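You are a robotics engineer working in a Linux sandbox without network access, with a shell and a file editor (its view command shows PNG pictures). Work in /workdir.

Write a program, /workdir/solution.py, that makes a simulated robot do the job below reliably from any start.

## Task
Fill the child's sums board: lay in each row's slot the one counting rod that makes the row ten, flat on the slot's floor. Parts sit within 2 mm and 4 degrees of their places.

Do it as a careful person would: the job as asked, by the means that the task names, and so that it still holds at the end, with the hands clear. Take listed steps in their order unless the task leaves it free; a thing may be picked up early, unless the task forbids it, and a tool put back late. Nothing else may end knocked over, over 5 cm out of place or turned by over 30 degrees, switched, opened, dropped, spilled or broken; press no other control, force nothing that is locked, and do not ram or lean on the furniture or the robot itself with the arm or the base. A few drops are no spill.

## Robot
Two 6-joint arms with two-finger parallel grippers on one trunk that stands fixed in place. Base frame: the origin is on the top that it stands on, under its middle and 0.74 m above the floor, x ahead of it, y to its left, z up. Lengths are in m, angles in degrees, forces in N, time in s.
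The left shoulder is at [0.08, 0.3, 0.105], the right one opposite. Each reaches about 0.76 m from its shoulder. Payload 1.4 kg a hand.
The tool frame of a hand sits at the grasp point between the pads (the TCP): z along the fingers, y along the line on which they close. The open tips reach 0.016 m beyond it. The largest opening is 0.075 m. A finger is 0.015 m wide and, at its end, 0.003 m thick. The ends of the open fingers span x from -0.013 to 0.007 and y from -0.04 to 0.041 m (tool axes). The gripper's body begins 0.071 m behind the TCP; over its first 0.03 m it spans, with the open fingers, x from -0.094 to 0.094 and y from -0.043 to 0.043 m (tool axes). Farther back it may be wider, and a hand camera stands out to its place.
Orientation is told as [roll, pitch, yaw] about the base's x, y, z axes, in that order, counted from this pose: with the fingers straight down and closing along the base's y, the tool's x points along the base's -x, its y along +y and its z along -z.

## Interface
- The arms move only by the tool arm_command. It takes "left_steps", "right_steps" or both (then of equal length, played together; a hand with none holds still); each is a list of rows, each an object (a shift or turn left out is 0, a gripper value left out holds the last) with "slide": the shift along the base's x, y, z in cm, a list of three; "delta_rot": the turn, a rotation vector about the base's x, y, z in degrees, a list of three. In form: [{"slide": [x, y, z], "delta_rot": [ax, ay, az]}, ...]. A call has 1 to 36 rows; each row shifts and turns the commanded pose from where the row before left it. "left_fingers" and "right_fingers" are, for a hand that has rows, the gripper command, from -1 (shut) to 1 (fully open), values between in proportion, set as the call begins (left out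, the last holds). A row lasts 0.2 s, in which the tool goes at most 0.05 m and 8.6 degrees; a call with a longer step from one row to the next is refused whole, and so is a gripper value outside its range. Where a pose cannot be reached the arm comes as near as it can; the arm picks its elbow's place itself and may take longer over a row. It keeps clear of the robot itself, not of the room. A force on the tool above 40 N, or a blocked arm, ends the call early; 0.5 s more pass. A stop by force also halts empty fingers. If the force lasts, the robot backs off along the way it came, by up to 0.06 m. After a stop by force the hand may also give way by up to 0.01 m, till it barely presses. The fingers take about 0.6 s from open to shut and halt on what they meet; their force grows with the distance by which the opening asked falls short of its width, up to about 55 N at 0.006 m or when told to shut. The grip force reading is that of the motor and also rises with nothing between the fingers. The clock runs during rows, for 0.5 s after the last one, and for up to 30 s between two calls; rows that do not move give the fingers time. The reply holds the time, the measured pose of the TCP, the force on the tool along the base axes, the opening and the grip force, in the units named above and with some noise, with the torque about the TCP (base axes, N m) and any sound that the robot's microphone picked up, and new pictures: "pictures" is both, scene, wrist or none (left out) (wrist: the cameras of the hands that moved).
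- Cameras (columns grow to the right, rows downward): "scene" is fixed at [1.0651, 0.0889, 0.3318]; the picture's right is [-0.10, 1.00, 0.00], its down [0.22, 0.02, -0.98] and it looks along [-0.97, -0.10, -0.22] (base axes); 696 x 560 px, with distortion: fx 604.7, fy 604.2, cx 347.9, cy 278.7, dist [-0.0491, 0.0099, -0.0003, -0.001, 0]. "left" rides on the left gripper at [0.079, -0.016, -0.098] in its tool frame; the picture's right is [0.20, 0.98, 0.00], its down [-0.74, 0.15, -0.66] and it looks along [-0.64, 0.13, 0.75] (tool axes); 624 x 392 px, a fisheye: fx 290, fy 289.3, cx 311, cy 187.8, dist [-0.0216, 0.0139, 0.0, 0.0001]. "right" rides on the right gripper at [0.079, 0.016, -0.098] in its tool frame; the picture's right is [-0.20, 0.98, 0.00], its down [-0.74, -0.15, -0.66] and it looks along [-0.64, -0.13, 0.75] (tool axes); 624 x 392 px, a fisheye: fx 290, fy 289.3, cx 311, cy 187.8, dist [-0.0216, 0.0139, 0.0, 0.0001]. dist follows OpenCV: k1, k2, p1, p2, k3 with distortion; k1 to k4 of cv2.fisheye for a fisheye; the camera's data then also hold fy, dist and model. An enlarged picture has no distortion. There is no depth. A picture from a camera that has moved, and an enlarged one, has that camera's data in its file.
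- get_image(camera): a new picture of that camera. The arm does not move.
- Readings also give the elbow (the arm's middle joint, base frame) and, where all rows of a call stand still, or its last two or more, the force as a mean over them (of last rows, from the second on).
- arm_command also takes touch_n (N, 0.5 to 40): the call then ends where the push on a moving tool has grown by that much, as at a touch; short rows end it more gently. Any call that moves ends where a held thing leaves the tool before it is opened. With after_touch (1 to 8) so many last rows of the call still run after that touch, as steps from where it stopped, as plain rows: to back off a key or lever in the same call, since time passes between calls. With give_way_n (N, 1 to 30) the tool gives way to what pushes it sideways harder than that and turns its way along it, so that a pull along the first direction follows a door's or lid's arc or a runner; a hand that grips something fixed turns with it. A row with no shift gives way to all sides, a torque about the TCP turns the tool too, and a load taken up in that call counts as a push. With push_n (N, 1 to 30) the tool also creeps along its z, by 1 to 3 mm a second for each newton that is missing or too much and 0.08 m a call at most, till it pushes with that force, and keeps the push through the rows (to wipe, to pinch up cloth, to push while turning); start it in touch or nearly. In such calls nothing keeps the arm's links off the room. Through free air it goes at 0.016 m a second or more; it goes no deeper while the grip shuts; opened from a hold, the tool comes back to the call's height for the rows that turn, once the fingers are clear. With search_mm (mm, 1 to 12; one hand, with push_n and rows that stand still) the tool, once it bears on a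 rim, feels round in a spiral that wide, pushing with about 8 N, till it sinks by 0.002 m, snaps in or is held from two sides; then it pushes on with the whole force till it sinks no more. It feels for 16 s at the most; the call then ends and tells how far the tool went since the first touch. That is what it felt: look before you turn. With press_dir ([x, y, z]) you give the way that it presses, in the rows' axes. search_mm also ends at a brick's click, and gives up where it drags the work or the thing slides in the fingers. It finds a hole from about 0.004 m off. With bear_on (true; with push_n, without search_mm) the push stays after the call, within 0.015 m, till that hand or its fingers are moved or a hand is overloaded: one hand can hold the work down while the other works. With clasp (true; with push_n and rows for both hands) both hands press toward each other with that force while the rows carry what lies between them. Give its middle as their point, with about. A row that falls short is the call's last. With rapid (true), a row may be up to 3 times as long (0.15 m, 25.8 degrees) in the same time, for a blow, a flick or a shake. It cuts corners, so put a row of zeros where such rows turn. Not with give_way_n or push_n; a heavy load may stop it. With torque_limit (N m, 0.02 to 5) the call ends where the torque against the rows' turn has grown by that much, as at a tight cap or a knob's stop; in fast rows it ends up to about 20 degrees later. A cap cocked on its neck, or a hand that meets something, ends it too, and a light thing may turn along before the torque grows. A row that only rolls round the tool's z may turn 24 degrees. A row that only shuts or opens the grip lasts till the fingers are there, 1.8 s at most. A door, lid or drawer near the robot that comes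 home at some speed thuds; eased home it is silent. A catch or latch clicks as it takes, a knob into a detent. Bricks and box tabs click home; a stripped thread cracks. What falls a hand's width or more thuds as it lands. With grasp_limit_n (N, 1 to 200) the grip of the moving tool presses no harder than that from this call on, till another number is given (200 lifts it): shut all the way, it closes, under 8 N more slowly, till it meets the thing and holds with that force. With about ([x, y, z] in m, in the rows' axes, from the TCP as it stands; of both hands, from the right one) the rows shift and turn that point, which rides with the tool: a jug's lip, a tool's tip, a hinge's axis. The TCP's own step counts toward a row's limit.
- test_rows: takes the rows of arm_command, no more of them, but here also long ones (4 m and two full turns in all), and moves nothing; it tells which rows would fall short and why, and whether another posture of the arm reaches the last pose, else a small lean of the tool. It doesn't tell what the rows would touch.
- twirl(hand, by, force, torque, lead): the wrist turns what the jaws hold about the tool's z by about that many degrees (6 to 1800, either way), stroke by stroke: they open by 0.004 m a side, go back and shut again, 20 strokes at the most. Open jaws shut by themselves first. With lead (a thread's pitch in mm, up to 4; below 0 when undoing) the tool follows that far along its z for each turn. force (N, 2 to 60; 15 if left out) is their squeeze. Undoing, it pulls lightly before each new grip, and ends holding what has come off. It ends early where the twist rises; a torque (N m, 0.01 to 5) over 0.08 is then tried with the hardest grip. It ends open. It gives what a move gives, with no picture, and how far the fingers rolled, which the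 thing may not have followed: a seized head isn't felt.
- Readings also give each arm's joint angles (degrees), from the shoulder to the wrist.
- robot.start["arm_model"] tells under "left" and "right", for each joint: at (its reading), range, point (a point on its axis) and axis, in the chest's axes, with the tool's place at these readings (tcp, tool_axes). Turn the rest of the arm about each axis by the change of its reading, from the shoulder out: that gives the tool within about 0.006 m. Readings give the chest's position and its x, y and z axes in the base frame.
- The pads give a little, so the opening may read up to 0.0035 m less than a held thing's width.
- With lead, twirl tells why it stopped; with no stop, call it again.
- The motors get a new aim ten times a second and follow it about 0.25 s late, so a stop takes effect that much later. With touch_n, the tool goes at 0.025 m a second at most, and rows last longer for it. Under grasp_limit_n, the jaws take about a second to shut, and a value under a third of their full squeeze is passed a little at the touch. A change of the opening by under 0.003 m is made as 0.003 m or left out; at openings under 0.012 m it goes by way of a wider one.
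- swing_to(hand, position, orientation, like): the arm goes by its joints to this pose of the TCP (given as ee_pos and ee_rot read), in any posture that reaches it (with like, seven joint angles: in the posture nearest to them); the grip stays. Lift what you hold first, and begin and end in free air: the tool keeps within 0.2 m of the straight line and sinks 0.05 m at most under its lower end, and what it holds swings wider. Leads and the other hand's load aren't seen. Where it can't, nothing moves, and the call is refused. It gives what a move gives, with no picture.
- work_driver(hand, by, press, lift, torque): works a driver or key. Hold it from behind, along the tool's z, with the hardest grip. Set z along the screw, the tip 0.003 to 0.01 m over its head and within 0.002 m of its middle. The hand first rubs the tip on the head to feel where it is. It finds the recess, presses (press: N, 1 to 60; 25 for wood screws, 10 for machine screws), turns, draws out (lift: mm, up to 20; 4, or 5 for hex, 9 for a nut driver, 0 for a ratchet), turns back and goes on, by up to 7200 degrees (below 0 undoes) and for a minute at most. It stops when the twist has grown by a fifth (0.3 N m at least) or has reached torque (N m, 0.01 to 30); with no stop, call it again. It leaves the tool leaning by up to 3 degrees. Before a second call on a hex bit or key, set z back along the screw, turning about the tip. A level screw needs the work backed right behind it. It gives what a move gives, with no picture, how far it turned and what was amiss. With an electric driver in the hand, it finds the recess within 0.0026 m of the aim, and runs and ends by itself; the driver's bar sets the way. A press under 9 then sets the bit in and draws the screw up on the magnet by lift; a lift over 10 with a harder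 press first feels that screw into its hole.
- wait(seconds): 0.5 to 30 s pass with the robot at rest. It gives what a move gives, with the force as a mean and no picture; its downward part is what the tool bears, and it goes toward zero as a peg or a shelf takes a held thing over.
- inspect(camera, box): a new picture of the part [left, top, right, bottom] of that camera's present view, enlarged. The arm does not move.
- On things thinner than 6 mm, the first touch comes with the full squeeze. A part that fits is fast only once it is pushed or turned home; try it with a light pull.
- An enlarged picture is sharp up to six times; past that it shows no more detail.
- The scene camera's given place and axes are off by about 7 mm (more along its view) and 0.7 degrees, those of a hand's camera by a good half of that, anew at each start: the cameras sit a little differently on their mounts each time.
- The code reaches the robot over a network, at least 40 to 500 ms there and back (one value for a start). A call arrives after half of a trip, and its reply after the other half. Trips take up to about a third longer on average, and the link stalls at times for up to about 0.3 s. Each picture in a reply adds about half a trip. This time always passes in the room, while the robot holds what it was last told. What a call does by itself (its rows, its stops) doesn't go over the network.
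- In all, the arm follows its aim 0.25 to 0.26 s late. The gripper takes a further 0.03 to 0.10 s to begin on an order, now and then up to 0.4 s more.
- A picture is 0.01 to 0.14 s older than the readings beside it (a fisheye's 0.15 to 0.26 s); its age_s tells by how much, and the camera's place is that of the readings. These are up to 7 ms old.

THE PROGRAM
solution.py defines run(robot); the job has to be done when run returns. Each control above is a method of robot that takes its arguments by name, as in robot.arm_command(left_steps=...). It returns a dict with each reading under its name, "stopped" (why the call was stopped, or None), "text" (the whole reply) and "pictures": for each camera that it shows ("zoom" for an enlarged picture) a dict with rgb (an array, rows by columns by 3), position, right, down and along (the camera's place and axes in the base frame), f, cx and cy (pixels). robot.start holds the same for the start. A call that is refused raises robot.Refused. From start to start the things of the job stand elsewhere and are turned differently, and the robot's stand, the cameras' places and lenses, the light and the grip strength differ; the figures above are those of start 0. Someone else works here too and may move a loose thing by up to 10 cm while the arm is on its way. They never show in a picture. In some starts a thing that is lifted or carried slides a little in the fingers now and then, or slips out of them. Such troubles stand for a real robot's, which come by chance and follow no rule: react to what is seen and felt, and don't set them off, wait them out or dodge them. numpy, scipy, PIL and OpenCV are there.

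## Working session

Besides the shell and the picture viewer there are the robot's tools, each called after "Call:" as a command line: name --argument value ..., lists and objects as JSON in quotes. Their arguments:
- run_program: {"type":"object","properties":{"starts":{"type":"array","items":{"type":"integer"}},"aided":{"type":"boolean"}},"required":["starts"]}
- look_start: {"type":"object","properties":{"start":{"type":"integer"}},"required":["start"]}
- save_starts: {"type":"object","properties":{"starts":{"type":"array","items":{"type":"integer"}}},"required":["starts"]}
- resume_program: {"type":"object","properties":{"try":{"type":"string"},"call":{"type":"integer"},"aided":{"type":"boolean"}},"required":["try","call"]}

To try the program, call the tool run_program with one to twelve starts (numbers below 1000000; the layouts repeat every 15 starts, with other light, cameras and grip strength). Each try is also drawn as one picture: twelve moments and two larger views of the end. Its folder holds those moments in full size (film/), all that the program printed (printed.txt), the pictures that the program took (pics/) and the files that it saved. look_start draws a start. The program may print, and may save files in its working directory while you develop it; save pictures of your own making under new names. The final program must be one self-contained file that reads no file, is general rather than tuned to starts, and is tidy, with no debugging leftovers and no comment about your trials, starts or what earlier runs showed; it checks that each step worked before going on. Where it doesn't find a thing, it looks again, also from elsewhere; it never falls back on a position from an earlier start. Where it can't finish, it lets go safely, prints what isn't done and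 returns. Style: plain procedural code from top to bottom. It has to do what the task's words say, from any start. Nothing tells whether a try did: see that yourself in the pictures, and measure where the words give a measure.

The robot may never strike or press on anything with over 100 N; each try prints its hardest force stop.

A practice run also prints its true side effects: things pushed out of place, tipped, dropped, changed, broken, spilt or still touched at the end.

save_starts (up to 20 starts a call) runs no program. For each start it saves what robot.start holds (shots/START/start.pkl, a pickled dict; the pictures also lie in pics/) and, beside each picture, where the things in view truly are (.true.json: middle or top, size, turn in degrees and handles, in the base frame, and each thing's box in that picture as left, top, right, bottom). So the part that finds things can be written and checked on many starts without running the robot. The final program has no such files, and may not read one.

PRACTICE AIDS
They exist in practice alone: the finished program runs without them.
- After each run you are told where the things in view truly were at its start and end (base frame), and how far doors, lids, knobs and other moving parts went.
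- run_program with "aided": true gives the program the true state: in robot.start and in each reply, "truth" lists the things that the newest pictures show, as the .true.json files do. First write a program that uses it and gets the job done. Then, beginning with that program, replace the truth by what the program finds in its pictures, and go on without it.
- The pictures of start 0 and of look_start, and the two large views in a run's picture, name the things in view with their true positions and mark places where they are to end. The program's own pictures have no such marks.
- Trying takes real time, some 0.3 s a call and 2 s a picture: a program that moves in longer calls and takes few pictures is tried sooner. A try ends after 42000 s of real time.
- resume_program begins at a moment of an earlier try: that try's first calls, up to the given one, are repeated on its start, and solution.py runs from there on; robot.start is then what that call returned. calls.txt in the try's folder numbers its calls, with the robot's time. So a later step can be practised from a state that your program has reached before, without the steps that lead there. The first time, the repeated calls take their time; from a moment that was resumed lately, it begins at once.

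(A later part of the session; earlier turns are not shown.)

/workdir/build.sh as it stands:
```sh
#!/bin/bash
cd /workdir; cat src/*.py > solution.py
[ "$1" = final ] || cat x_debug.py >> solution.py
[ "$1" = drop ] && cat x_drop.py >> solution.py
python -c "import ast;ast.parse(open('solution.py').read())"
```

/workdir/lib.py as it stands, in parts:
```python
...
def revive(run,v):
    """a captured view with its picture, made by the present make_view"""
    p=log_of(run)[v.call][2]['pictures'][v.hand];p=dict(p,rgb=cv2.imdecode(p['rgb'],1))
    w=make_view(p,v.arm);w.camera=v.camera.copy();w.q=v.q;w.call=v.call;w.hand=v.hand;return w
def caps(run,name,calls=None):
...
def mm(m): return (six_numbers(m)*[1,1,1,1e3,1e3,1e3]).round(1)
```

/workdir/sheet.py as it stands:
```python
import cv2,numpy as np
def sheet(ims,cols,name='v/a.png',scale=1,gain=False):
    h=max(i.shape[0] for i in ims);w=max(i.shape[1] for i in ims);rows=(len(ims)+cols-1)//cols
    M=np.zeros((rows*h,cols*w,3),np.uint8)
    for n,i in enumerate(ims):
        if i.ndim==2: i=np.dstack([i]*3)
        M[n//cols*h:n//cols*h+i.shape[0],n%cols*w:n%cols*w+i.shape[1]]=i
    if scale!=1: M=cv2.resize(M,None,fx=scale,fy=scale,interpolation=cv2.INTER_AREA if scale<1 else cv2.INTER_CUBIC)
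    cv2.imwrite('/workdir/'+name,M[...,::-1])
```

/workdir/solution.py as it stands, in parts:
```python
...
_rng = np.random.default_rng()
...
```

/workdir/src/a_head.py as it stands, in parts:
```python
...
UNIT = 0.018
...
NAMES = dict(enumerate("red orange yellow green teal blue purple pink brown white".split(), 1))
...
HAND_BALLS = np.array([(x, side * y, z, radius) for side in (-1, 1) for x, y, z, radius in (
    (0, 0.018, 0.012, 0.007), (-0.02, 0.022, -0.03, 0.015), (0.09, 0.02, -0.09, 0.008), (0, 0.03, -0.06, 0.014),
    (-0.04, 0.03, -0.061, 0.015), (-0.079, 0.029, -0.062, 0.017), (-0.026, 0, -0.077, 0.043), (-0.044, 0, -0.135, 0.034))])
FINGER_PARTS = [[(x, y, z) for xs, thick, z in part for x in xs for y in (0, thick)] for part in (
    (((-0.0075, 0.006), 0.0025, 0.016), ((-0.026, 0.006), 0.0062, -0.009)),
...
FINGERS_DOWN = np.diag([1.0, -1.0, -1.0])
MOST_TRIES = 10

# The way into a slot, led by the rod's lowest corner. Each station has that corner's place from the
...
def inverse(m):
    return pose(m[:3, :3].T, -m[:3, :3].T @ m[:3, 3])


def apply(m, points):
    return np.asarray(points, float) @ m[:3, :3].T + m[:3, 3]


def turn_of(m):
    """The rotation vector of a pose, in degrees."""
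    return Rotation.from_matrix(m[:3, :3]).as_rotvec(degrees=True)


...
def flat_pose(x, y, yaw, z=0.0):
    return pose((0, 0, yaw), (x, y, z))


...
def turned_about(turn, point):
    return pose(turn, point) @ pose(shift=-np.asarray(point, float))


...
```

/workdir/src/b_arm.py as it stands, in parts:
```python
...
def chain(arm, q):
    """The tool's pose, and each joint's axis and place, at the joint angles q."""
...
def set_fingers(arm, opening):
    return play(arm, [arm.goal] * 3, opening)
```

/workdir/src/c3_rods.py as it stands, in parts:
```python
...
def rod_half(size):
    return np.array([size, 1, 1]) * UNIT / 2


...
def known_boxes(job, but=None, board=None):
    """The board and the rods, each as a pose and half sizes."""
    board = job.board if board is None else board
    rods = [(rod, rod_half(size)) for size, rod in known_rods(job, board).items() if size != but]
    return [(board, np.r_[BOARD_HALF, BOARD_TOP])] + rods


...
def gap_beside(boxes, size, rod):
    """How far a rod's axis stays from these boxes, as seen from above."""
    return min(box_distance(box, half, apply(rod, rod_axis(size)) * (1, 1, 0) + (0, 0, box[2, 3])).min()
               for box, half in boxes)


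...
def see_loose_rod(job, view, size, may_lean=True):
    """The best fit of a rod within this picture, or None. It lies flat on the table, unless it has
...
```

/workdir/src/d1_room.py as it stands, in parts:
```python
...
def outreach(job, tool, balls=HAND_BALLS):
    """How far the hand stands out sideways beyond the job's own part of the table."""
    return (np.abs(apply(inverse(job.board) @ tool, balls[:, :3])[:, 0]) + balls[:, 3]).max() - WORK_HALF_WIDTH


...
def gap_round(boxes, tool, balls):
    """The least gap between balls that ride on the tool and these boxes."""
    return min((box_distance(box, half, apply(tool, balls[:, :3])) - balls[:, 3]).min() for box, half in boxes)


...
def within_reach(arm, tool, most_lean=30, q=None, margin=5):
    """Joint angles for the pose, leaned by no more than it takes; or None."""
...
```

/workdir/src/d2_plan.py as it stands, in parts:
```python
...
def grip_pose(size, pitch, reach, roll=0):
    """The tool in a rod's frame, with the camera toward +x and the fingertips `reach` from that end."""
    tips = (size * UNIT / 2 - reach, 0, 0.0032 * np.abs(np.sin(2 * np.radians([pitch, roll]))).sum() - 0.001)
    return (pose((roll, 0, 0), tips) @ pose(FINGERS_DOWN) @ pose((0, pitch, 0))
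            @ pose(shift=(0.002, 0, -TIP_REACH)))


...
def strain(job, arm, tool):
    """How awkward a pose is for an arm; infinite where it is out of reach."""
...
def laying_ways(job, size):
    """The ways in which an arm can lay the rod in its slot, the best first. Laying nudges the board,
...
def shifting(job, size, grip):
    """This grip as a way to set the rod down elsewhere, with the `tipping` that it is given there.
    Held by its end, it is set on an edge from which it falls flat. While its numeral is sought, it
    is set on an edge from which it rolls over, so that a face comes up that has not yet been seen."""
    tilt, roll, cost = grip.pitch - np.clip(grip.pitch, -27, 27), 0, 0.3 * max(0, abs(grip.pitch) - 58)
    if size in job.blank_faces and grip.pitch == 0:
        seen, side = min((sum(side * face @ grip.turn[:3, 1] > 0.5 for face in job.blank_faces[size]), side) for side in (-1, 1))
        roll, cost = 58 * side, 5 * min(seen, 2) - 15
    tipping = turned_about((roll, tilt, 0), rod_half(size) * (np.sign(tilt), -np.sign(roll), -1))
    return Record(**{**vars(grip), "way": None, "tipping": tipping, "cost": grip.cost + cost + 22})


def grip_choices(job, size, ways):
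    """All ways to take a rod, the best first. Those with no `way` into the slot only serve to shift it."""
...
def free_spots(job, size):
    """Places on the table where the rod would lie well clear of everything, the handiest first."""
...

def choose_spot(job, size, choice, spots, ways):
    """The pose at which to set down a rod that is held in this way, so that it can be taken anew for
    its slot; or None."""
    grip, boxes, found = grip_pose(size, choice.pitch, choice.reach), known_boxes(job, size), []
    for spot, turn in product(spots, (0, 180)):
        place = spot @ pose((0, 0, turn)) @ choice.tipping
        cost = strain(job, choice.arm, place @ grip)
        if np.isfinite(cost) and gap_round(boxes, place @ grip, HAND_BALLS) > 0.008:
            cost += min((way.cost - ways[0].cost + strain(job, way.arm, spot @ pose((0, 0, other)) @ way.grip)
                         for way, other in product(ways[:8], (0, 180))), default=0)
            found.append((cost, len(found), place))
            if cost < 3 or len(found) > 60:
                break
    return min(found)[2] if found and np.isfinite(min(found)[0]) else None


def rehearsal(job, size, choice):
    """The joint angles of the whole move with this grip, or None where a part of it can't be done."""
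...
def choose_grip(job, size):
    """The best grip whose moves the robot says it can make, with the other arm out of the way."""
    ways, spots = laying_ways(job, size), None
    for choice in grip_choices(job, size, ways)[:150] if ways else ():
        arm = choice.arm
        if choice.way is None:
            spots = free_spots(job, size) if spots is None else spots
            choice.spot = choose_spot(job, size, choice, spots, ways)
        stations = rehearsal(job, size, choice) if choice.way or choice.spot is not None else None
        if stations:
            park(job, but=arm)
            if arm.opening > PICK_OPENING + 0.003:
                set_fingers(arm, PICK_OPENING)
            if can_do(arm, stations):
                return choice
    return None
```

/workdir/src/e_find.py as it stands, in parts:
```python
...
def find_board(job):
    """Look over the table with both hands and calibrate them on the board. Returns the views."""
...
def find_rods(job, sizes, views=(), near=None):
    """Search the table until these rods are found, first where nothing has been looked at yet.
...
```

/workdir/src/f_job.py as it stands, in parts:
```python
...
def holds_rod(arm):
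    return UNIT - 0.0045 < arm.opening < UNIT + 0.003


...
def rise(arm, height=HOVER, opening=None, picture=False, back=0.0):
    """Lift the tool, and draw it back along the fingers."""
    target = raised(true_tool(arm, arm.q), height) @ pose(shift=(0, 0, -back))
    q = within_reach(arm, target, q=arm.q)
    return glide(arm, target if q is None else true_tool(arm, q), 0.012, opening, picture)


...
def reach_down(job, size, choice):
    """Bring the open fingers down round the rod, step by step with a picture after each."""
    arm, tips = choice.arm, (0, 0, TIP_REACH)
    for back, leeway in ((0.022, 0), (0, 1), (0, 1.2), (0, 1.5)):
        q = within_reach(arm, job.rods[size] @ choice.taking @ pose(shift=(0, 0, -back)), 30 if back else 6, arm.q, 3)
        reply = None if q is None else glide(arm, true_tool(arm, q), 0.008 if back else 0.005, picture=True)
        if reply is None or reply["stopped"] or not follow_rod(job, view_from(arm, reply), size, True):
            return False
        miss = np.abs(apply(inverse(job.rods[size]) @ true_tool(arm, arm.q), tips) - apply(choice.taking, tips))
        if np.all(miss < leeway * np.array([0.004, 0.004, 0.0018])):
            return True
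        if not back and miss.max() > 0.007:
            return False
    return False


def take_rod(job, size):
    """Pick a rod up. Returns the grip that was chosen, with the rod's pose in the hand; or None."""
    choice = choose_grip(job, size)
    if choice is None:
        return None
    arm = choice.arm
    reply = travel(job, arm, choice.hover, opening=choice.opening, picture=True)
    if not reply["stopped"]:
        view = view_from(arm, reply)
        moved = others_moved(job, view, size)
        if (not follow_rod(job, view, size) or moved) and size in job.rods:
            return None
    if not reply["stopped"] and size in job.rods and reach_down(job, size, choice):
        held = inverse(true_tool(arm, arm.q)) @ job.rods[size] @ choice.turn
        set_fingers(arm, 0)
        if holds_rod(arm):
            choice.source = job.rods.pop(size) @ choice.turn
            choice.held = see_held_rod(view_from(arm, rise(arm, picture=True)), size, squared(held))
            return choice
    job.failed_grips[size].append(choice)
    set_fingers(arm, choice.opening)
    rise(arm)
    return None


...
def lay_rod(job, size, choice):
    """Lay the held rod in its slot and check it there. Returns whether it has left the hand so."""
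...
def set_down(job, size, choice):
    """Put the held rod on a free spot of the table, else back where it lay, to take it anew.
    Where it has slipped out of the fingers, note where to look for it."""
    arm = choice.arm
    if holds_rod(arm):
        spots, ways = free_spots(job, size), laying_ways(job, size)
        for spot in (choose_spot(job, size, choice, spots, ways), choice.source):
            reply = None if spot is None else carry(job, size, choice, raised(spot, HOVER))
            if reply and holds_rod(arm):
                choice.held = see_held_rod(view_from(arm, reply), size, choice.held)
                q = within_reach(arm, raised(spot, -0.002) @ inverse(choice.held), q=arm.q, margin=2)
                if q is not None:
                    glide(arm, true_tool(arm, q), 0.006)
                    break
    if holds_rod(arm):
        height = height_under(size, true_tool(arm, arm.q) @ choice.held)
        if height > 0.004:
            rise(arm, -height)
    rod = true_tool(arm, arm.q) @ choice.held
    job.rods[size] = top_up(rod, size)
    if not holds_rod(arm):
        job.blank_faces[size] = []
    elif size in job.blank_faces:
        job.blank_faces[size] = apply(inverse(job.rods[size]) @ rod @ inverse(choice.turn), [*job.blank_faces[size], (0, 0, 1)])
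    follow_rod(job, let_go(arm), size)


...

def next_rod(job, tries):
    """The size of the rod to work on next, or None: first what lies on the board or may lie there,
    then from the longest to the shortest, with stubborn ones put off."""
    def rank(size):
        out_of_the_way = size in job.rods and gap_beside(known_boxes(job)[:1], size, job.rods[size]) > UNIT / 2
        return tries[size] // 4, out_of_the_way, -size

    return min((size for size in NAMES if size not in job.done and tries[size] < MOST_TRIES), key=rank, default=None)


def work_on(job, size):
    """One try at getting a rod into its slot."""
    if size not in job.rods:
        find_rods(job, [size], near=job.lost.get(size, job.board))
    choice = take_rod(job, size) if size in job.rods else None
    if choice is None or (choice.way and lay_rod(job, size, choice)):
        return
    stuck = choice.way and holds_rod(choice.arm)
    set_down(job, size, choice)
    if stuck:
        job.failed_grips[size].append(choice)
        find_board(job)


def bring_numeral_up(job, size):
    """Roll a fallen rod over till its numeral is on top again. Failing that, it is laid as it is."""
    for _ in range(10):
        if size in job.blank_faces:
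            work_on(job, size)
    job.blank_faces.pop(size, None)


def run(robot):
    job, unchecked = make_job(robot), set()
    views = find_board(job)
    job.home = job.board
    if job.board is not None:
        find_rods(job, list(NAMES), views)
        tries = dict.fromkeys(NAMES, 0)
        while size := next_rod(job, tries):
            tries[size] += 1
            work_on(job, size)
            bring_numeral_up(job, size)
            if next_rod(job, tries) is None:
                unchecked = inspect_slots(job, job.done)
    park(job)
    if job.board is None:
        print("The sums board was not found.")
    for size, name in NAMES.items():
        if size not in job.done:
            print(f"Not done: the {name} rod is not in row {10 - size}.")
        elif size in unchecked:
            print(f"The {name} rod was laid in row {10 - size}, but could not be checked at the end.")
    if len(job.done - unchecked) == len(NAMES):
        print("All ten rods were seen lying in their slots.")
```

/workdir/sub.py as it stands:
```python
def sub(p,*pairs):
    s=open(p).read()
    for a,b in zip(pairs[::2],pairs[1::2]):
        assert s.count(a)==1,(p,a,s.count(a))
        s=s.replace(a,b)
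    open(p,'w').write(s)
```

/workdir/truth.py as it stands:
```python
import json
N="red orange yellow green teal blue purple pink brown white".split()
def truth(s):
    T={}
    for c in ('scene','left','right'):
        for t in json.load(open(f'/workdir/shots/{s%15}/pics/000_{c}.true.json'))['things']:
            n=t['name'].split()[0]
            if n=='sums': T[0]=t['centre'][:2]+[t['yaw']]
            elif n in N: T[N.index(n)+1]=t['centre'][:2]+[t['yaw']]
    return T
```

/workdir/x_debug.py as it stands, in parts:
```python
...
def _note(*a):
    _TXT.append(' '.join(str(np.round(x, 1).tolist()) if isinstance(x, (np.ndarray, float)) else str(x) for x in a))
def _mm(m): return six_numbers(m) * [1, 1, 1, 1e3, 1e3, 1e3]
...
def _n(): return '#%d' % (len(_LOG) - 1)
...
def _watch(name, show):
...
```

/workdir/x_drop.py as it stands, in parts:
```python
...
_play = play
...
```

```bash
cd /workdir && cat x_debug.py x_drop.py ev.py t_s3.py
```

```text
# ---- development logging
import pickle as _pk, traceback as _tb, sys as _sys, time as _tm
_LOG, _TXT = [], []
def _note(*a):
    _TXT.append(' '.join(str(np.round(x, 1).tolist()) if isinstance(x, (np.ndarray, float)) else str(x) for x in a))
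def _mm(m): return six_numbers(m) * [1, 1, 1, 1e3, 1e3, 1e3]
def _pack(r):
    r = dict(r); r['pictures'] = {k: dict(p, rgb=cv2.imencode('.png', p['rgb'])[1]) for k, p in r.get('pictures', {}).items()}
    return r
def _n(): return '#%d' % (len(_LOG) - 1)
class _Spy:
    def __init__(s, robot): s._r = robot; s.start = robot.start; s.Refused = robot.Refused; _LOG.append(('start', {}, _pack(robot.start)))
    def __getattr__(s, n):
        def f(**k):
            try: r = getattr(s._r, n)(**k)
            except s.Refused as e:
                _note('  !! REFUSED', n, str(e)[:200]); _LOG.append((n, k, None)); raise
            _LOG.append((n, k, _pack(r)))
            if r.get('stopped') or 'short' in r['text']: _note('  ?? ' if n == 'test_rows' else '  !!', _n(), n, r.get('stopped'), [l[-130:] for l in r['text'].split('\n') if 'short' in l][:1])
            if r.get('sound') or r.get('sounds'): _note('  !! sound', _n(), r.get('sound') or r.get('sounds'))
            return r
        return f
def _watch(name, show):
    f = globals()[name]
    def g(*a, **k):
        r = f(*a, **k)
        fr = _sys._getframe(1)
        while fr.f_code.co_name == 'g': fr = fr.f_back
        try: show(r, dict(fr.f_locals, _fn=fr.f_code.co_name), *a, **k)
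        except Exception as e: _note('watch', name, repr(e))
        return r
    globals()[name] = g
_J, _F = [], [None]
_watch('make_job', lambda r, L, *a: _J.append(r))
_watch('forget_board', lambda r, L, *a: L['_fn'] == 'board_in' and _note('  !! forget_board', _n()))
_watch('find_board', lambda r, L, job: _note('board', _n(), len(r), None if job.board is None else job.state[34:] * [1e3, 1e3, 1]))
_watch('find_rods', lambda r, L, job, sizes, *a, **k: _note('find', _n(), sizes, 'missing', [s for s in sizes if s not in job.rods], 'fingers', [len(a.finger_fits) for a in job.arms]))
_watch('choose_grip', lambda c, L, job, size: _note('ROD', size, _n(), 't', round(_LOG[-1][2].get('t', 0)) if _LOG[-1][2] else '', c and (c.arm.name, round(float(c.cost), 1), 'turn', turn_of(c.turn).round().astype(int).tolist(), 'pitch', c.pitch, 'roll', c.roll, 'reach', round(c.reach * 1e3), 'open', round(float(c.opening) * 1e3), c.way and (c.way.turn, c.way.side))))
_watch('take_rod', lambda c, L, job, size: _note(' took' if c else ' !! NOT TAKEN', size, _n(), c and (round(c.arm.opening * 1e3, 1), _mm(grip_pose(size, c.pitch, c.reach) @ c.held).round(1).tolist())))
_watch('see_held_rod', lambda r, L, view, size, held: r is held or _note('  !! slid', _n(), _mm(inverse(held) @ r)))
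_watch('board_in', lambda r, L, job, view, needed, *a: needed and r is None and _note('  !! NO BOARD', _n(), L['_fn']))
_watch('follow_rod', lambda r, L, job, view, size, *a: r or _note('  !! follow', _n(), size, 'moved' if size in job.rods else 'UNSEEN', L['_fn']))
_watch('others_moved', lambda r, L, *a: r and _note('  !! others moved', _n()))
_watch('reach_down', lambda r, L, *a: r or _note('  !! reach_down failed', _n()))
_watch('is_seated', lambda r, L, job, view, board, size: (not r or L['_fn'] != 'inspect_slots') and _note('  seated' if r else '  !! NOT SEATED', size, _n(), L['_fn']))
_watch('inspect_slots', lambda r, L, job, sizes: _note('inspected', _n(), 'not done', sorted(set(NAMES) - job.done)))
_watch('line_up', lambda r, L, *a: r is None and _note('  !! line_up failed', _n()))
_watch('put_in', lambda r, L, *a: r or _note('  !! put_in failed', _n()))
_watch('set_down', lambda r, L, job, size, c: _note('  !! set_down', size, _n(), size in job.rods))
def _true(rep, size, c):
    T = {t['name'].split()[0]: t for t in rep.get('truth', [])}
    if NAMES[size] not in T or 'sums' not in T or not rep['pictures']: return ()
    t, b = T[NAMES[size]], T['sums']
    p = apply(inverse(slot_pose(flat_pose(*b['centre'][:2], b['yaw']), size) @ pose((0, 0, c.way.turn))), t['centre']) * (1e3, c.way.side * 1e3, 1e3)
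    return 'TRUE', p.round().astype(int), round(t['foot_top_z'][0] * 1e3 - 16), round(t['foot_top_z'][1] * 1e3 - 34), t['tilt']
def _corner(L):
    c, size, arm = L['choice'], L['size'], L['choice'].arm
    m = inverse(tipped_pose(L['board'], size, c.way, (0, 0, 0), 0, 0)) @ true_tool(arm, arm.q) @ c.held
    side = c.way.side; k = rod_half(size) * (1, side, -1); f = k * (-1, 1, 1); t = turn_of(m)
    rep = _LOG[-1][2]
    return 'near', (apply(m, k) - k) * (1e3, side * 1e3, 1e3), 'far', ((apply(m, f) - f) * (1e3, side * 1e3, 1e3))[1:], 'rp', np.array([-side * t[0], t[1]]), *_true(rep, size, c)
_watch('glide', lambda r, L, arm, *a, **k: L['_fn'] == 'line_up' and _note('  glide', _n(), *_corner(L)))
_watch('bear', lambda r, L, *a, **k: _note('  bear', _n(), *_corner(L)))
_run = run
def run(robot):
    try: _run(_Spy(robot))
    except Exception: _note(_tb.format_exc()); print('CRASH', _tb.format_exc()[-600:])
    _note('END', _n(), 't', _LOG[-1][2] and _LOG[-1][2].get('t'), 'cpu', _tm.process_time())
    if '_OFFLINE' not in globals():
        [_pk.dump(_LOG[i:i + 100], open('log%02d.pkl' % (i // 100), 'wb')) for i in range(0, len(_LOG), 100)]; open('notes.txt', 'w').write('\n'.join(_TXT) + '\n')
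        print(sum('!!' in l for l in _TXT), 'events')


# ---- development: drop each rod once on its way, to practise the recovery
_dropped = set()
_play = play
def play(arm, path, opening=None, picture=False):
    fr, L = _sys._getframe(1), None
    while fr:
        if fr.f_code.co_name == 'carry': L = fr.f_locals
        fr = fr.f_back
    if L is None or L['size'] in _dropped or len(path) < 4 or not holds_rod(arm):
        return _play(arm, path, opening, picture)
    _dropped.add(L['size']); _rng = np.random.default_rng([L['size'], int(L['job'].robot.start['pictures']['left']['rgb'].sum())])
    k = int(np.clip(len(path) * _rng.uniform(0.3, 0.9), 1, len(path) - 2))
    _play(arm, path[:k])
    t = true_tool(arm, arm.goal) @ pose((_rng.uniform(-1, 1) * 12, _rng.uniform(-1, 1) * min(25, 60 / L['size']), 0))
    q = within_reach(arm, t, 0, arm.q)
    d = 0
    if q is not None and robot_room(L['job'], arm, q) > 0.02:
        d = q - arm.goal
        _play(arm, swing_path(arm, arm.goal, q))
    _play(arm, [p + d for p in path[k:k + 2]], 0.024)
    r = _play(arm, [arm.goal] * 3, 0)
    _note('  !! INJECTED DROP', L['size'], _n())
    r['stopped'] = 'injected'
    settle(arm, r)
    return r
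"""events of runs in short; with the true pose of each dropped rod"""
from lib import *
import re
for run in sys.argv[1:]:
  for d in sorted(glob.glob(f'runs/{run}')):
    run=d[5:];L=log_of(run);print('=====',run);out=[]
    def tr(k,n):
        for i in range(n,min(len(L),n+30)):
            r=L[i][2]
            if r and r['pictures']:
                T={t['name'].split()[0]:t for t in r.get('truth',[])}
                if NAMES[k] in T and 'sums' in T:
                    t,b=T[NAMES[k]],T['sums'];p=apply(inverse(flat_pose(*b['centre'][:2],b['yaw'])),t['centre'])*1e3
                    return f"[{p[0]:.0f},{p[1]:.0f},{p[2]:.0f} y{wrap(t['yaw']-b['yaw']):.0f} t{t['tilt']}]"
        return ''
    for l in open(d+'/notes.txt'):
        l=l.strip()
        if l.startswith('ROD'):
            m=re.match(r"ROD (\d+) (#\d+) t \S* ?(.*)",l);g=m[3]
            mm_=re.match(r"\('(\w)\w+', (\S+), 'turn', .*'pitch', (\S+), 'roll', (\S+), 'reach', (\S+), 'open', (\S+), (.*)\)",g)
            out.append(f"\n{m[1]}{m[2]} "+(f"{mm_[1]} c{mm_[2]} p{mm_[3]} r{mm_[4]} x{mm_[5]}"+(' SHIFT' if mm_[7]=='None' else '') if mm_ else 'NO GRIP'))
        elif 'INJECTED' in l:
            m=re.search(r'(\d+) #(\d+)',l);out.append('DROP'+tr(int(m[1]),int(m[2])));last=int(m[1])
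        elif 'left the tool' in l: out.append('SLIP'+re.search(r'#\d+',l)[0]+tr(int(out[[i for i,o in enumerate(out) if o[0]=='\n'][-1]].split('#')[0]),int(re.search(r'#(\d+)',l)[1])))
        elif 'inspect_slots' in l: out.append('ns'+l.split()[3]+l.split()[4])
        elif ('line_up failed' in l or 'set_down' in l and ('True' in l or 'moved' in l)) and any(o[:4] in('DROP','SLIP') for o in out[-1:]): pass
        elif '!!' in l or l.startswith(('find','END','Trace','board')): out.append(l.replace('!! ','')[:90]+';')
        elif l.startswith('seated'): out.append('OK')
        elif l.startswith('glide'): out.append('g')
        elif l.startswith('??'): out.append('?')
    t=' '.join(out).split('\n')
    print('\n'.join(x for x in t if not re.fullmatch(r'\S+ \w c\S+ p\S+ r\S+ x\S+( g){0,4} OK ?',x)))
    lib_logs=__import__('lib')._LOGS;lib_logs.clear()
from lib import *
import lib
for run,cs in (('014_start11',[152,135]),('015_start19',[28,91,140,255]),('015_start20',[76]),('014_start3',[148]),('014_start10',[15]),('014_start12',[18]),('013_start7',[149])):
  for c,a,r,by in caps(run,'follow_rod',cs):
    job,v,k=a[:3]
    job.failed_grips={s:[] for s in NAMES};job.home=job.board
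    v=revive(run,v);n=see_loose_rod(job,v,k);job.rods[k]=n.pose
    for job.blank_faces in ({},{k:[]}):
      t0=time.time();ways=laying_ways(job,k);C=grip_choices(job,k,ways);spots=free_spots(job,k)
      for i,ch in enumerate(C[:20]):
        g=grip_pose(k,ch.pitch,ch.reach)
        ch.spot=choose_spot(job,k,ch,spots,ways)
        if ch.spot is not None and rehearsal(job,k,ch) is not None:
          print(run,c,k,len(C),i,ch.arm.name,round(ch.cost,1),ch.pitch,round(ch.reach,3),ch.roll,bool(ch.way),ch.way is None and (mm(inverse(job.board)@ch.spot).round(),round(strain(job,ch.arm,ch.spot@g),1),within_reach(ch.arm,ch.spot@g,0).round()),round(time.time()-t0,1));break
      else: print(run,c,k,'none')
```

View /workdir/start0/pics/000_scene.png

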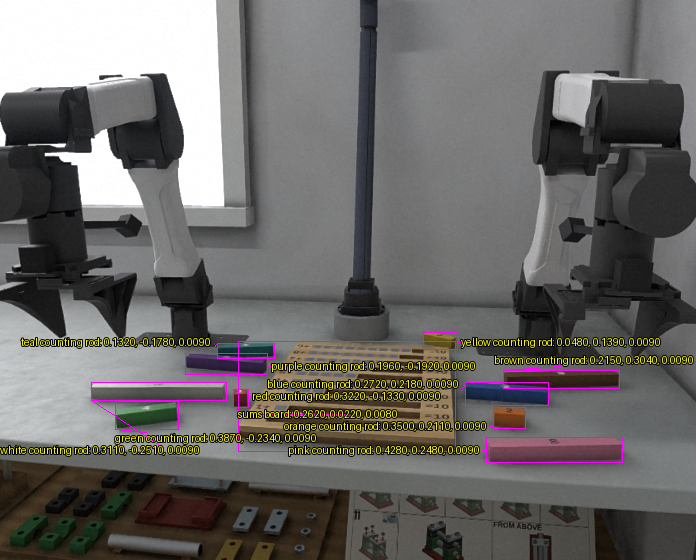

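```bash
cd /workdir && cat lib.py sub.py && ./build.sh && cat > t_s4.py <<'E'
from lib import *
import lib
for run,cs in (('014_start11',[152,135]),('015_start19',[28,91,140,255]),('015_start20',[76]),('014_start3',[148]),('014_start10',[15]),('014_start12',[18]),('013_start7',[149])):
  for c,a,r,by in caps(run,'follow_rod',cs):
    job,v,k=a[:3]
    job.failed_grips={s:[] for s in NAMES};job.home=job.board
    v=revive(run,v);n=see_loose_rod(job,v,k);job.rods[k]=n.pose
    for job.blank_faces in ({k:[]},):
      t0=time.time();ways=laying_ways(job,k);C=grip_choices(job,k,ways);spots=free_spots(job,k)
      for i,ch in enumerate(C[:20]):
        g=grip_pose(k,ch.pitch,ch.reach)
        ch.spot=choose_spot(job,k,ch,spots,ways)
        if ch.spot is not None and rehearsal(job,k,ch) is not None:
          q=within_reach(ch.arm,ch.spot@g,0);P=chain(ch.arm,q)[2]
          print(run,c,k,i,ch.arm.name,round(ch.cost,1),ch.pitch,ch.roll,mm(inverse(job.board)@ch.spot).round(),round(strain(job,ch.arm,ch.spot@g),1),q.round(),'elbow,wrist',(apply(inverse(job.board),P[2:5])*1e3).round().astype(int).tolist(),round(time.time()-t0,1));break
      else: print(run,c,k,'none')
print(ch.arm.limits)
E
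OMP_NUM_THREADS=1 python t_s4.py
```

```text
import glob,pickle,time,sys
from truth import truth
from sheet import sheet
exec(''.join(open(f).read() for f in sorted(glob.glob('/workdir/src/*.py'))))
np.set_printoptions(precision=2,suppress=True,linewidth=200)
def start_of(s):
    return Record(start=pickle.load(open(f'/workdir/shots/{s}/start.pkl','rb')))
def outline(im,view,M,half,col=(255,0,255),k=1):
    import itertools
    C=np.array(list(itertools.product((-1,1),repeat=3)))
    for i in range(8):
        for j in range(i):
            if abs(C[i]-C[j]).sum()==2:
                P=np.linspace(C[i],C[j],12)*half
                cv2.polylines(im,[np.round(((project(view.lens,apply(inverse(view.camera)@M,P))+.5)*k-.5)*8).astype(np.int32)],False,col,1,cv2.LINE_AA,3)
def u8(v): return np.clip(v.rgb*110/np.median(v.rgb[v.clear]),0,255).astype(np.uint8)
_LOGS={}
def log_of(run):
    if run not in _LOGS: _LOGS[run]=sum((pickle.load(open(f,'rb')) for f in sorted(glob.glob(f'/workdir/runs/{run}/log*.pkl'))),[])
    return _LOGS[run]
def revive(run,v):
    """a captured view with its picture, made by the present make_view"""
    p=log_of(run)[v.call][2]['pictures'][v.hand];p=dict(p,rgb=cv2.imdecode(p['rgb'],1))
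    w=make_view(p,v.arm);w.camera=v.camera.copy();w.q=v.q;w.call=v.call;w.hand=v.hand;return w
def caps(run,name,calls=None):
    for n,c,a,r,by in pickle.load(open(f'/workdir/caps/{run}.pkl','rb')):
        if n==name and (calls is None or c in calls):
            job=next((x for x in a if hasattr(x,'arms')),None)
            if job:
                for i,arm in enumerate(job.arms): arm.errors=job.state[17*i:17*i+17]
                for x in a:
                    if hasattr(x,'hand'): x.live=job.arms[x.hand=='right']
            yield c,a,r,by
def mm(m): return (six_numbers(m)*[1,1,1,1e3,1e3,1e3]).round(1)
def sub(p,*pairs):
    s=open(p).read()
    for a,b in zip(pairs[::2],pairs[1::2]):
        assert s.count(a)==1,(p,a,s.count(a))
        s=s.replace(a,b)
    open(p,'w').write(s)
014_start11 135 2 0 left 7.0 0 0 [-45. -45.  82. 318. -70.  12.] 0.0 [ 21.  39.  98.  74. 142.  31.] elbow,wrist [[230, 49, 311], [164, -153, 173], [166, -149, 89]] 3.1
014_start11 152 2 0 left 26.3 -58 0 [  0. -31.  -0. 233. -70.  17.] 0.0 [  2.   9. 115.  57.  63. -92.] elbow,wrist [[288, 163, 366], [292, -73, 276], [293, -110, 201]] 2.0
015_start19 28 10 0 left 7.9 0 0 [-45. -45.  82. 318. 230.  12.] 0.0 [-66.   7. 157. -40.  98. -87.] elbow,wrist [[-20, 251, 367], [105, 231, 149], [188, 218, 141]] 4.1
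015_start19 91 8 0 left 9.6 0 8 [-28. -67. 121. 262. 192.  12.] 0.0 [-36.  21. 126.  25. 147. -14.] elbow,wrist [[17, 185, 352], [162, 70, 180], [201, 39, 113]] 3.7
015_start19 140 7 0 left 7.3 0 0 [ -58.   -0.   -0. -270.   32.   12.] 0.0 [ 88.   6. 147.   4. 143. -31.] elbow,wrist [[-116, 242, 368], [-275, 194, 178], [-337, 175, 125]] 5.1
015_start19 255 3 0 left 7.2 0 0 [ -58.   -0.   -0. -210.    2.   12.] 0.0 [ 76.  -2. 158. -12. 137. -47.] elbow,wrist [[-78, 250, 369], [-213, 176, 169], [-279, 139, 132]] 1.4
015_start20 76 9 0 left 7.7 0 0 [ -58.   -0.   -0. -270.  -58.   12.] 0.0 [ 80.  60.  56.  44. 146. -23.] elbow,wrist [[-25, 155, 237], [-268, 112, 186], [-331, 100, 131]] 5.2
014_start3 148 1 0 left 7.0 0 0 [ -58.   -0.   -0. -180.    2.   12.] 2.4 [ 95.  -6. 160. -16. 136. -50.] elbow,wrist [[-39, 257, 368], [-180, 181, 173], [-250, 144, 144]] 1.4
014_start10 15 10 0 right 7.1 0 0 [ -55.  -23.   41. -308.  -92.   12.] 5.6 [-41.   3. 148.  19.  31.   5.] elbow,wrist [[-306, 145, 369], [-415, 13, 184], [-448, -27, 118]] 4.5
014_start12 18 10 0 right 7.1 0 0 [ -55.  -23.   41. -308.  -92.   12.] 6.5 [-48.  -8. 159.  23.  33.   7.] elbow,wrist [[-306, 148, 366], [-418, 17, 182], [-450, -19, 113]] 5.2
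013_start7 149 1 0 right 7.2 0 0 [ -45.  -45.   82. -252. -130.   12.] 2.0 [-19.  34. 106.  62.  35. -22.] elbow,wrist [[-363, -3, 324], [-413, -202, 177], [-415, -212, 94]] 2.0
[[-148.  173.]
 [ -88.  118.]
 [   2.  175.]
 [ -88.   88.]
 [   2.  178.]
 [-118.  118.]]
```

```bash
cd /workdir && python - <<'E'
from sub import sub
sub('src/a_head.py', "FINGER_PARTS = [[", "WRIST_BALL = (-0.044, 0, -0.19, 0.04)\nFINGER_PARTS = [[")
sub('src/d1_room.py', '''    """How far the hand stands out sideways beyond the job's own part of the table."""
''','''    """How far hand and wrist stand out sideways beyond the job's own part of the table."""
    balls = np.r_[balls, [WRIST_BALL]]
''')
sub('src/d2_plan.py', "        if np.isfinite(cost) and gap_round(boxes, place @ grip, HAND_BALLS) > 0.008:",
"        if np.isfinite(cost) and gap_round(boxes, place @ grip, HAND_BALLS) > 0.008 and outreach(job, place @ grip) < 0.02:")
sub('src/f_job.py', "((0.022, 0), (0, 1), (0, 1.2), (0, 1.5))", "((0.022, 0), (0, 1), (0, 1.2), (0, 1.5), (0, 1.5))")
E
OMP_NUM_THREADS=1 python t_s4.py && ./build.sh drop
```

```text
014_start11 135 2 0 left 7.0 0 0 [-45. -45.  82. 318. -70.  12.] 0.0 [ 21.  39.  98.  74. 142.  31.] elbow,wrist [[230, 49, 311], [164, -153, 173], [166, -149, 89]] 3.7
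014_start11 152 2 0 left 26.3 -58 0 [  0. -31.  -0. 233. -70.  17.] 0.0 [  2.   9. 115.  57.  63. -92.] elbow,wrist [[288, 163, 366], [292, -73, 276], [293, -110, 201]] 2.4
015_start19 28 10 0 left 7.9 0 0 [-45. -45.  82. 318. 230.  12.] 0.0 [-66.   7. 157. -40.  98. -87.] elbow,wrist [[-20, 251, 367], [105, 231, 149], [188, 218, 141]] 4.7
015_start19 91 8 0 left 9.6 0 8 [-28. -67. 121. 262. 192.  12.] 0.0 [-36.  21. 126.  25. 147. -14.] elbow,wrist [[17, 185, 352], [162, 70, 180], [201, 39, 113]] 4.2
015_start19 140 7 0 left 7.3 0 0 [ -58.   -0.   -0. -270.   32.   12.] 0.0 [ 88.   6. 147.   4. 143. -31.] elbow,wrist [[-116, 242, 368], [-275, 194, 178], [-337, 175, 125]] 5.9
015_start19 255 3 0 left 7.2 0 0 [ -58.   -0.   -0. -210.    2.   12.] 0.0 [ 76.  -2. 158. -12. 137. -47.] elbow,wrist [[-78, 250, 369], [-213, 176, 169], [-279, 139, 132]] 1.7
015_start20 76 9 0 left 7.7 0 0 [ -58.   -0.   -0. -270.  -58.   12.] 0.0 [ 80.  60.  56.  44. 146. -23.] elbow,wrist [[-25, 155, 237], [-268, 112, 186], [-331, 100, 131]] 6.2
014_start3 148 1 0 left 7.0 0 0 [ -58.   -0.   -0. -180.    2.   12.] 2.4 [ 95.  -6. 160. -16. 136. -50.] elbow,wrist [[-39, 257, 368], [-180, 181, 173], [-250, 144, 144]] 1.7
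014_start10 15 10 none
014_start12 18 10 none
013_start7 149 1 0 right 7.2 0 0 [ -45.  -45.   82. -192. -100.   12.] 0.9 [ -9.  24. 121.  43.  33.  -5.] elbow,wrist [[-332, 34, 347], [-347, -156, 181], [-349, -185, 103]] 2.3
[[-148.  173.]
 [ -88.  118.]
 [   2.  175.]
 [ -88.   88.]
 [   2.  178.]
 [-118.  118.]]
```

```bash
cd /workdir && cat > t_s5.py <<'E'
from lib import *
import lib
for run,cs in (('014_start10',[15]),('014_start12',[18])):
  for c,a,r,by in caps(run,'follow_rod',cs):
    job,v,k=a[:3]
    job.failed_grips={s:[] for s in NAMES};job.home=job.board
    v=revive(run,v);n=see_loose_rod(job,v,k);job.rods[k]=n.pose
    print({s:mm(inverse(job.board)@m).round()[2:5].tolist() for s,m in job.rods.items()},[apply(inverse(job.board),(*a.base,0)) for a in job.arms])
    job.blank_faces={k:[]}
    t0=time.time();ways=laying_ways(job,k);C=grip_choices(job,k,ways);spots=free_spots(job,k)
    print(len(C),[mm(inverse(job.board)@s).round()[2:5].astype(int).tolist() for s in spots])
    for i,ch in enumerate(C[:150]):
        g=grip_pose(k,ch.pitch,ch.reach)
        ch.spot=choose_spot(job,k,ch,spots,ways)
        if ch.spot is not None:
            print(i,ch.arm.name,ch.pitch,ch.reach,rehearsal(job,k,ch) is not None)
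    print(time.time()-t0,[(c.arm.name[0],c.pitch) for c in C])
E
OMP_NUM_THREADS=1 python t_s5.py | cut -c1-1500 | head -40
```

```text
{8: [21.0, 250.0, -126.0], 6: [-2.0, 227.0, 6.0], 2: [-6.0, 188.0, -38.0], 1: [16.0, -183.0, -76.0], 4: [8.0, -181.0, -129.0], 5: [-5.0, -300.0, 18.0], 10: [-2.0, -311.0, -55.0], 7: [-2.0, -220.0, 107.0], 3: [20.0, 165.0, 224.0], 9: [-13.0, 237.0, 84.0]} [array([0.32, 0.19, 0.  ]), array([-0.28,  0.17,  0.  ])]
506 [[45, -300, -100], [45, -270, -100], [135, -300, -100], [45, -270, -70], [45, -240, -70], [45, -240, -40], [45, -210, -40], [45, -210, -10]]
51 right -8 0.055 True
52 right 8 0.055 True
57 right -16 0.055 True
58 right -8 0.04 True
59 right 8 0.04 True
62 right 24 0.055 True
63 right -24 0.055 True
66 right -8 0.055 True
67 right -8 0.055 True
68 right 8 0.055 True
69 right 8 0.055 True
70 right -16 0.04 True
71 right 16 0.04 True
73 right -8 0.025 True
74 right 8 0.025 True
76 right 8 0.09 True
77 right -8 0.09 True
78 right -16 0.055 True
79 right -16 0.055 True
80 right 16 0.055 True
81 right -24 0.04 True
82 right -8 0.04 True
83 right 16 0.055 True
84 right -8 0.04 True
85 right 8 0.04 True
86 right 8 0.04 True
87 right -16 0.025 True
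88 right -8 0.012 True
89 right 16 0.025 True
90 right 8 0.012 True
91 right 24 0.055 True
92 right -24 0.055 True
93 right 24 0.055 True
94 right -24 0.055 True
95 right 16 0.09 True
96 right -16 0.09 True
97 right -16 0.04 True
98 right -16 0.04 True
```

```bash
cd /workdir && cat > /tmp/a.py <<'E'
import sys;sys.path.insert(0,'/workdir')
from lib import *
for roll in (52,55,58):
  for pitch in (-24,-16,-8,0,8,16,24):
    k=5
    t=flat_pose(0,0,0,UNIT/2)@turned_about((roll,0,0),rod_half(k)*(0,-1,-1))@grip_pose(k,pitch,0.045)
    h=apply(t,HAND_BALLS[:,:3])[:,2]-HAND_BALLS[:,3]
    print(roll,pitch,(np.minimum(h[:8],h[8:])*1e3).round())
E
python /tmp/a.py
```

```text
52 -24 [-6. 12. 26. 18. 28. 37. 29. 75.]
52 -16 [-6. 11. 36. 20. 26. 32. 29. 76.]
52 -8 [-6. 10. 46. 21. 24. 27. 28. 74.]
52 0 [-7.  8. 54. 21. 21. 20. 26. 71.]
52 8 [-6.  7. 61. 21. 18. 14. 24. 67.]
52 16 [-5.  5. 68. 21. 14.  6. 21. 61.]
52 24 [-5.  3. 72. 19.  9. -2. 17. 54.]
55 -24 [-7.  9. 23. 14. 23. 31. 25. 68.]
55 -16 [-7.  8. 32. 16. 22. 27. 25. 69.]
55 -8 [-7.  7. 41. 17. 20. 22. 24. 68.]
55 0 [-7.  5. 48. 17. 17. 16. 22. 65.]
55 8 [-7.  4. 56. 17. 14. 10. 20. 61.]
55 16 [-6.  2. 62. 17. 10.  3. 17. 56.]
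55 24 [-6.  0. 66. 15.  5. -5. 13. 49.]
58 -24 [-8.  6. 20. 10. 18. 26. 20. 61.]
58 -16 [-8.  5. 28. 12. 17. 22. 21. 62.]
58 -8 [-8.  4. 36. 13. 15. 17. 20. 61.]
58 0 [-8.  3. 43. 13. 12. 12. 18. 58.]
58 8 [-8.  1. 50. 13. 10.  6. 16. 54.]
58 16 [-7. -0. 55. 12.  6. -0. 14. 50.]
58 24 [-7. -2. 59. 11.  2. -7. 10. 43.]
```

```bash
cd /workdir && python - <<'E'
from sub import sub
sub('src/a_head.py', "MOST_TRIES = 10\n", "NUMERAL_TRIES = 12\nMOST_TRIES = 24\n")
sub('src/d2_plan.py', "    if size in job.blank_faces and grip.pitch == 0:", "    if size in job.blank_faces and -25 < grip.pitch <= 0:",
'''    ways, spots = laying_ways(job, size), None
    for choice in grip_choices(job, size, ways)[:150] if ways else ():
        arm = choice.arm
        if choice.way is None:
            spots = free_spots(job, size) if spots is None else spots
            choice.spot = choose_spot(job, size, choice, spots, ways)
''','''    ways, spots = laying_ways(job, size), {}
    for choice in grip_choices(job, size, ways)[:150] if ways and size in job.rods else ():
        arm = choice.arm
        if choice.way is None:
            hold = (arm.name, choice.pitch, choice.reach, choice.tipping.tobytes())
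            choice.spot = spots[hold] = spots[hold] if hold in spots else choose_spot(job, size, choice, ways)
''',
"def choose_spot(job, size, choice, spots, ways):", "def choose_spot(job, size, choice, ways):",
"    for spot, turn in product(spots, (0, 180)):", "    for spot, turn in product(free_spots(job, size), (0, 180)):")
sub('src/f_job.py', '''def take_rod(job, size):
    """Pick a rod up. Returns the grip that was chosen, with the rod's pose in the hand; or None."""
    choice = choose_grip(job, size)
    if choice is None:
        return None
    arm = choice.arm
''','''def take_rod(job, size, choice):
    """Pick a rod up with the chosen grip and note its pose in the hand. Returns whether that worked."""
    arm = choice.arm
''',
'''and size in job.rods:
            return None
''','''and size in job.rods:
            return False
''',
'''            return choice
    job.failed_grips[size].append(choice)
    set_fingers(arm, choice.opening)
    rise(arm)
    return None
''','''            return True
    job.failed_grips[size].append(choice)
    set_fingers(arm, choice.opening)
    rise(arm)
    return False
''',
'''        spots, ways = free_spots(job, size), laying_ways(job, size)
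        for spot in (choose_spot(job, size, choice, spots, ways), choice.source):
''','''        for spot in (choose_spot(job, size, choice, laying_ways(job, size)), choice.source):
''')
s=open('src/f_job.py').read()
i=s.index('def next_rod');j=s.index('def run(robot)')
s=s[:i]+'''def next_rod(job, tries):
    """The size of the rod to work on next, or None: first what lies on the board or may lie there,
    then from the longest to the shortest. Stubborn rods are put off, and so are those that have to
    be rolled over, which takes a clear table."""
    def rank(size):
        out_of_the_way = size in job.rods and gap_beside(known_boxes(job)[:1], size, job.rods[size]) > UNIT / 2
        return tries[size] // 4, out_of_the_way, size in job.blank_faces, -size

    return min((size for size in NAMES if size not in job.done and tries[size] < MOST_TRIES), key=rank, default=None)


def work_on(job, size):
    """One try at getting a rod into its slot. Returns whether it was found where a hand can take it."""
    choice = choose_grip(job, size)
    if choice is None:
        find_rods(job, [size], near=job.rods.get(size, job.lost.get(size, job.board)))
        choice = choose_grip(job, size)
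    if choice and take_rod(job, size, choice) and not (choice.way and lay_rod(job, size, choice)):
        stuck = choice.way and holds_rod(choice.arm)
        set_down(job, size, choice)
        if stuck:
            job.failed_grips[size].append(choice)
            find_board(job)
    return choice is not None


'''+s[j:]
open('src/f_job.py','w').write(s)
sub('src/f_job.py','''            tries[size] += 1
            work_on(job, size)
            bring_numeral_up(job, size)
''','''            if tries[size] >= NUMERAL_TRIES:
                job.blank_faces.pop(size, None)
            tries[size] += 1 if work_on(job, size) else 4
''')
sub('x_debug.py',"_watch('take_rod', lambda c, L, job, size: _note(' took' if c else ' !! NOT TAKEN', size, _n(), c and","_watch('take_rod', lambda r, L, job, size, c: _note(' took' if r else ' !! NOT TAKEN', size, _n(), r and",
"c.way and (c.way.turn, c.way.side))))","c.way and (c.way.turn, c.way.side))) or (c and not c.way and _note('  !! tip', turn_of(c.tipping)[:2].round(), _mm(inverse(job.board) @ c.spot)[3:5].round(), len(job.blank_faces.get(size, ())))))")
sub('t_s4.py',";spots=free_spots(job,k)","","choose_spot(job,k,ch,spots,ways)","choose_spot(job,k,ch,ways)")
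E
OMP_NUM_THREADS=1 python t_s4.py && ./build.sh drop
```

```text
014_start11 135 2 0 left 7.0 0 0 [-45. -45.  82. 318. -70.  12.] 0.0 [ 21.  39.  98.  74. 142.  31.] elbow,wrist [[230, 49, 311], [164, -153, 173], [166, -149, 89]] 3.1
014_start11 152 2 0 left 26.3 -58 0 [  0. -31.  -0. 233. -70.  17.] 0.0 [  2.   9. 115.  57.  63. -92.] elbow,wrist [[288, 163, 366], [292, -73, 276], [293, -110, 201]] 1.9
015_start19 28 10 0 left 7.3 -8 0 [ -0. -87. 157. 270. 218.  12.] 2.3 [-43.  43.  90.  82. 142.  42.] elbow,wrist [[99, 153, 297], [286, 37, 174], [278, 42, 90]] 4.0
015_start19 91 8 0 left 9.6 0 8 [-28. -67. 121. 262. 192.  12.] 0.0 [-36.  21. 126.  25. 147. -14.] elbow,wrist [[17, 185, 352], [162, 70, 180], [201, 39, 113]] 4.0
015_start19 140 7 0 left 7.3 0 0 [ -58.   -0.   -0. -270.   32.   12.] 0.0 [ 88.   6. 147.   4. 143. -31.] elbow,wrist [[-116, 242, 368], [-275, 194, 178], [-337, 175, 125]] 5.9
015_start19 255 3 0 left 7.2 0 0 [ -58.   -0.   -0. -210.    2.   12.] 0.0 [ 76.  -2. 158. -12. 137. -47.] elbow,wrist [[-78, 250, 369], [-213, 176, 169], [-279, 139, 132]] 1.7
015_start20 76 9 0 left 7.3 -8 0 [ -58.   -0.   -0. -270.  -58.   12.] 0.0 [ 80.  50.  76.  21. 142. -33.] elbow,wrist [[2, 159, 276], [-229, 118, 182], [-301, 104, 142]] 5.1
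014_start3 148 1 0 left 7.0 0 0 [ -58.   -0.   -0. -180.    2.   12.] 2.4 [ 95.  -6. 160. -16. 136. -50.] elbow,wrist [[-39, 257, 368], [-180, 181, 173], [-250, 144, 144]] 1.4
014_start10 15 10 none
014_start12 18 10 none
013_start7 149 1 0 right 7.2 0 0 [ -45.  -45.   82. -192. -100.   12.] 0.9 [ -9.  24. 121.  43.  33.  -5.] elbow,wrist [[-332, 34, 347], [-347, -156, 181], [-349, -185, 103]] 2.4
[[-148.  173.]
 [ -88.  118.]
 [   2.  175.]
 [ -88.   88.]
 [   2.  178.]
 [-118.  118.]]
```

```bash
cd /workdir && python - <<'E'
from sub import sub
sub('x_drop.py',"    k = int(np.clip(","    if _rng.uniform() > 0.45: return _play(arm, path, opening, picture)\n    k = int(np.clip(")
E
./build.sh drop
```

```text
(no output)
```

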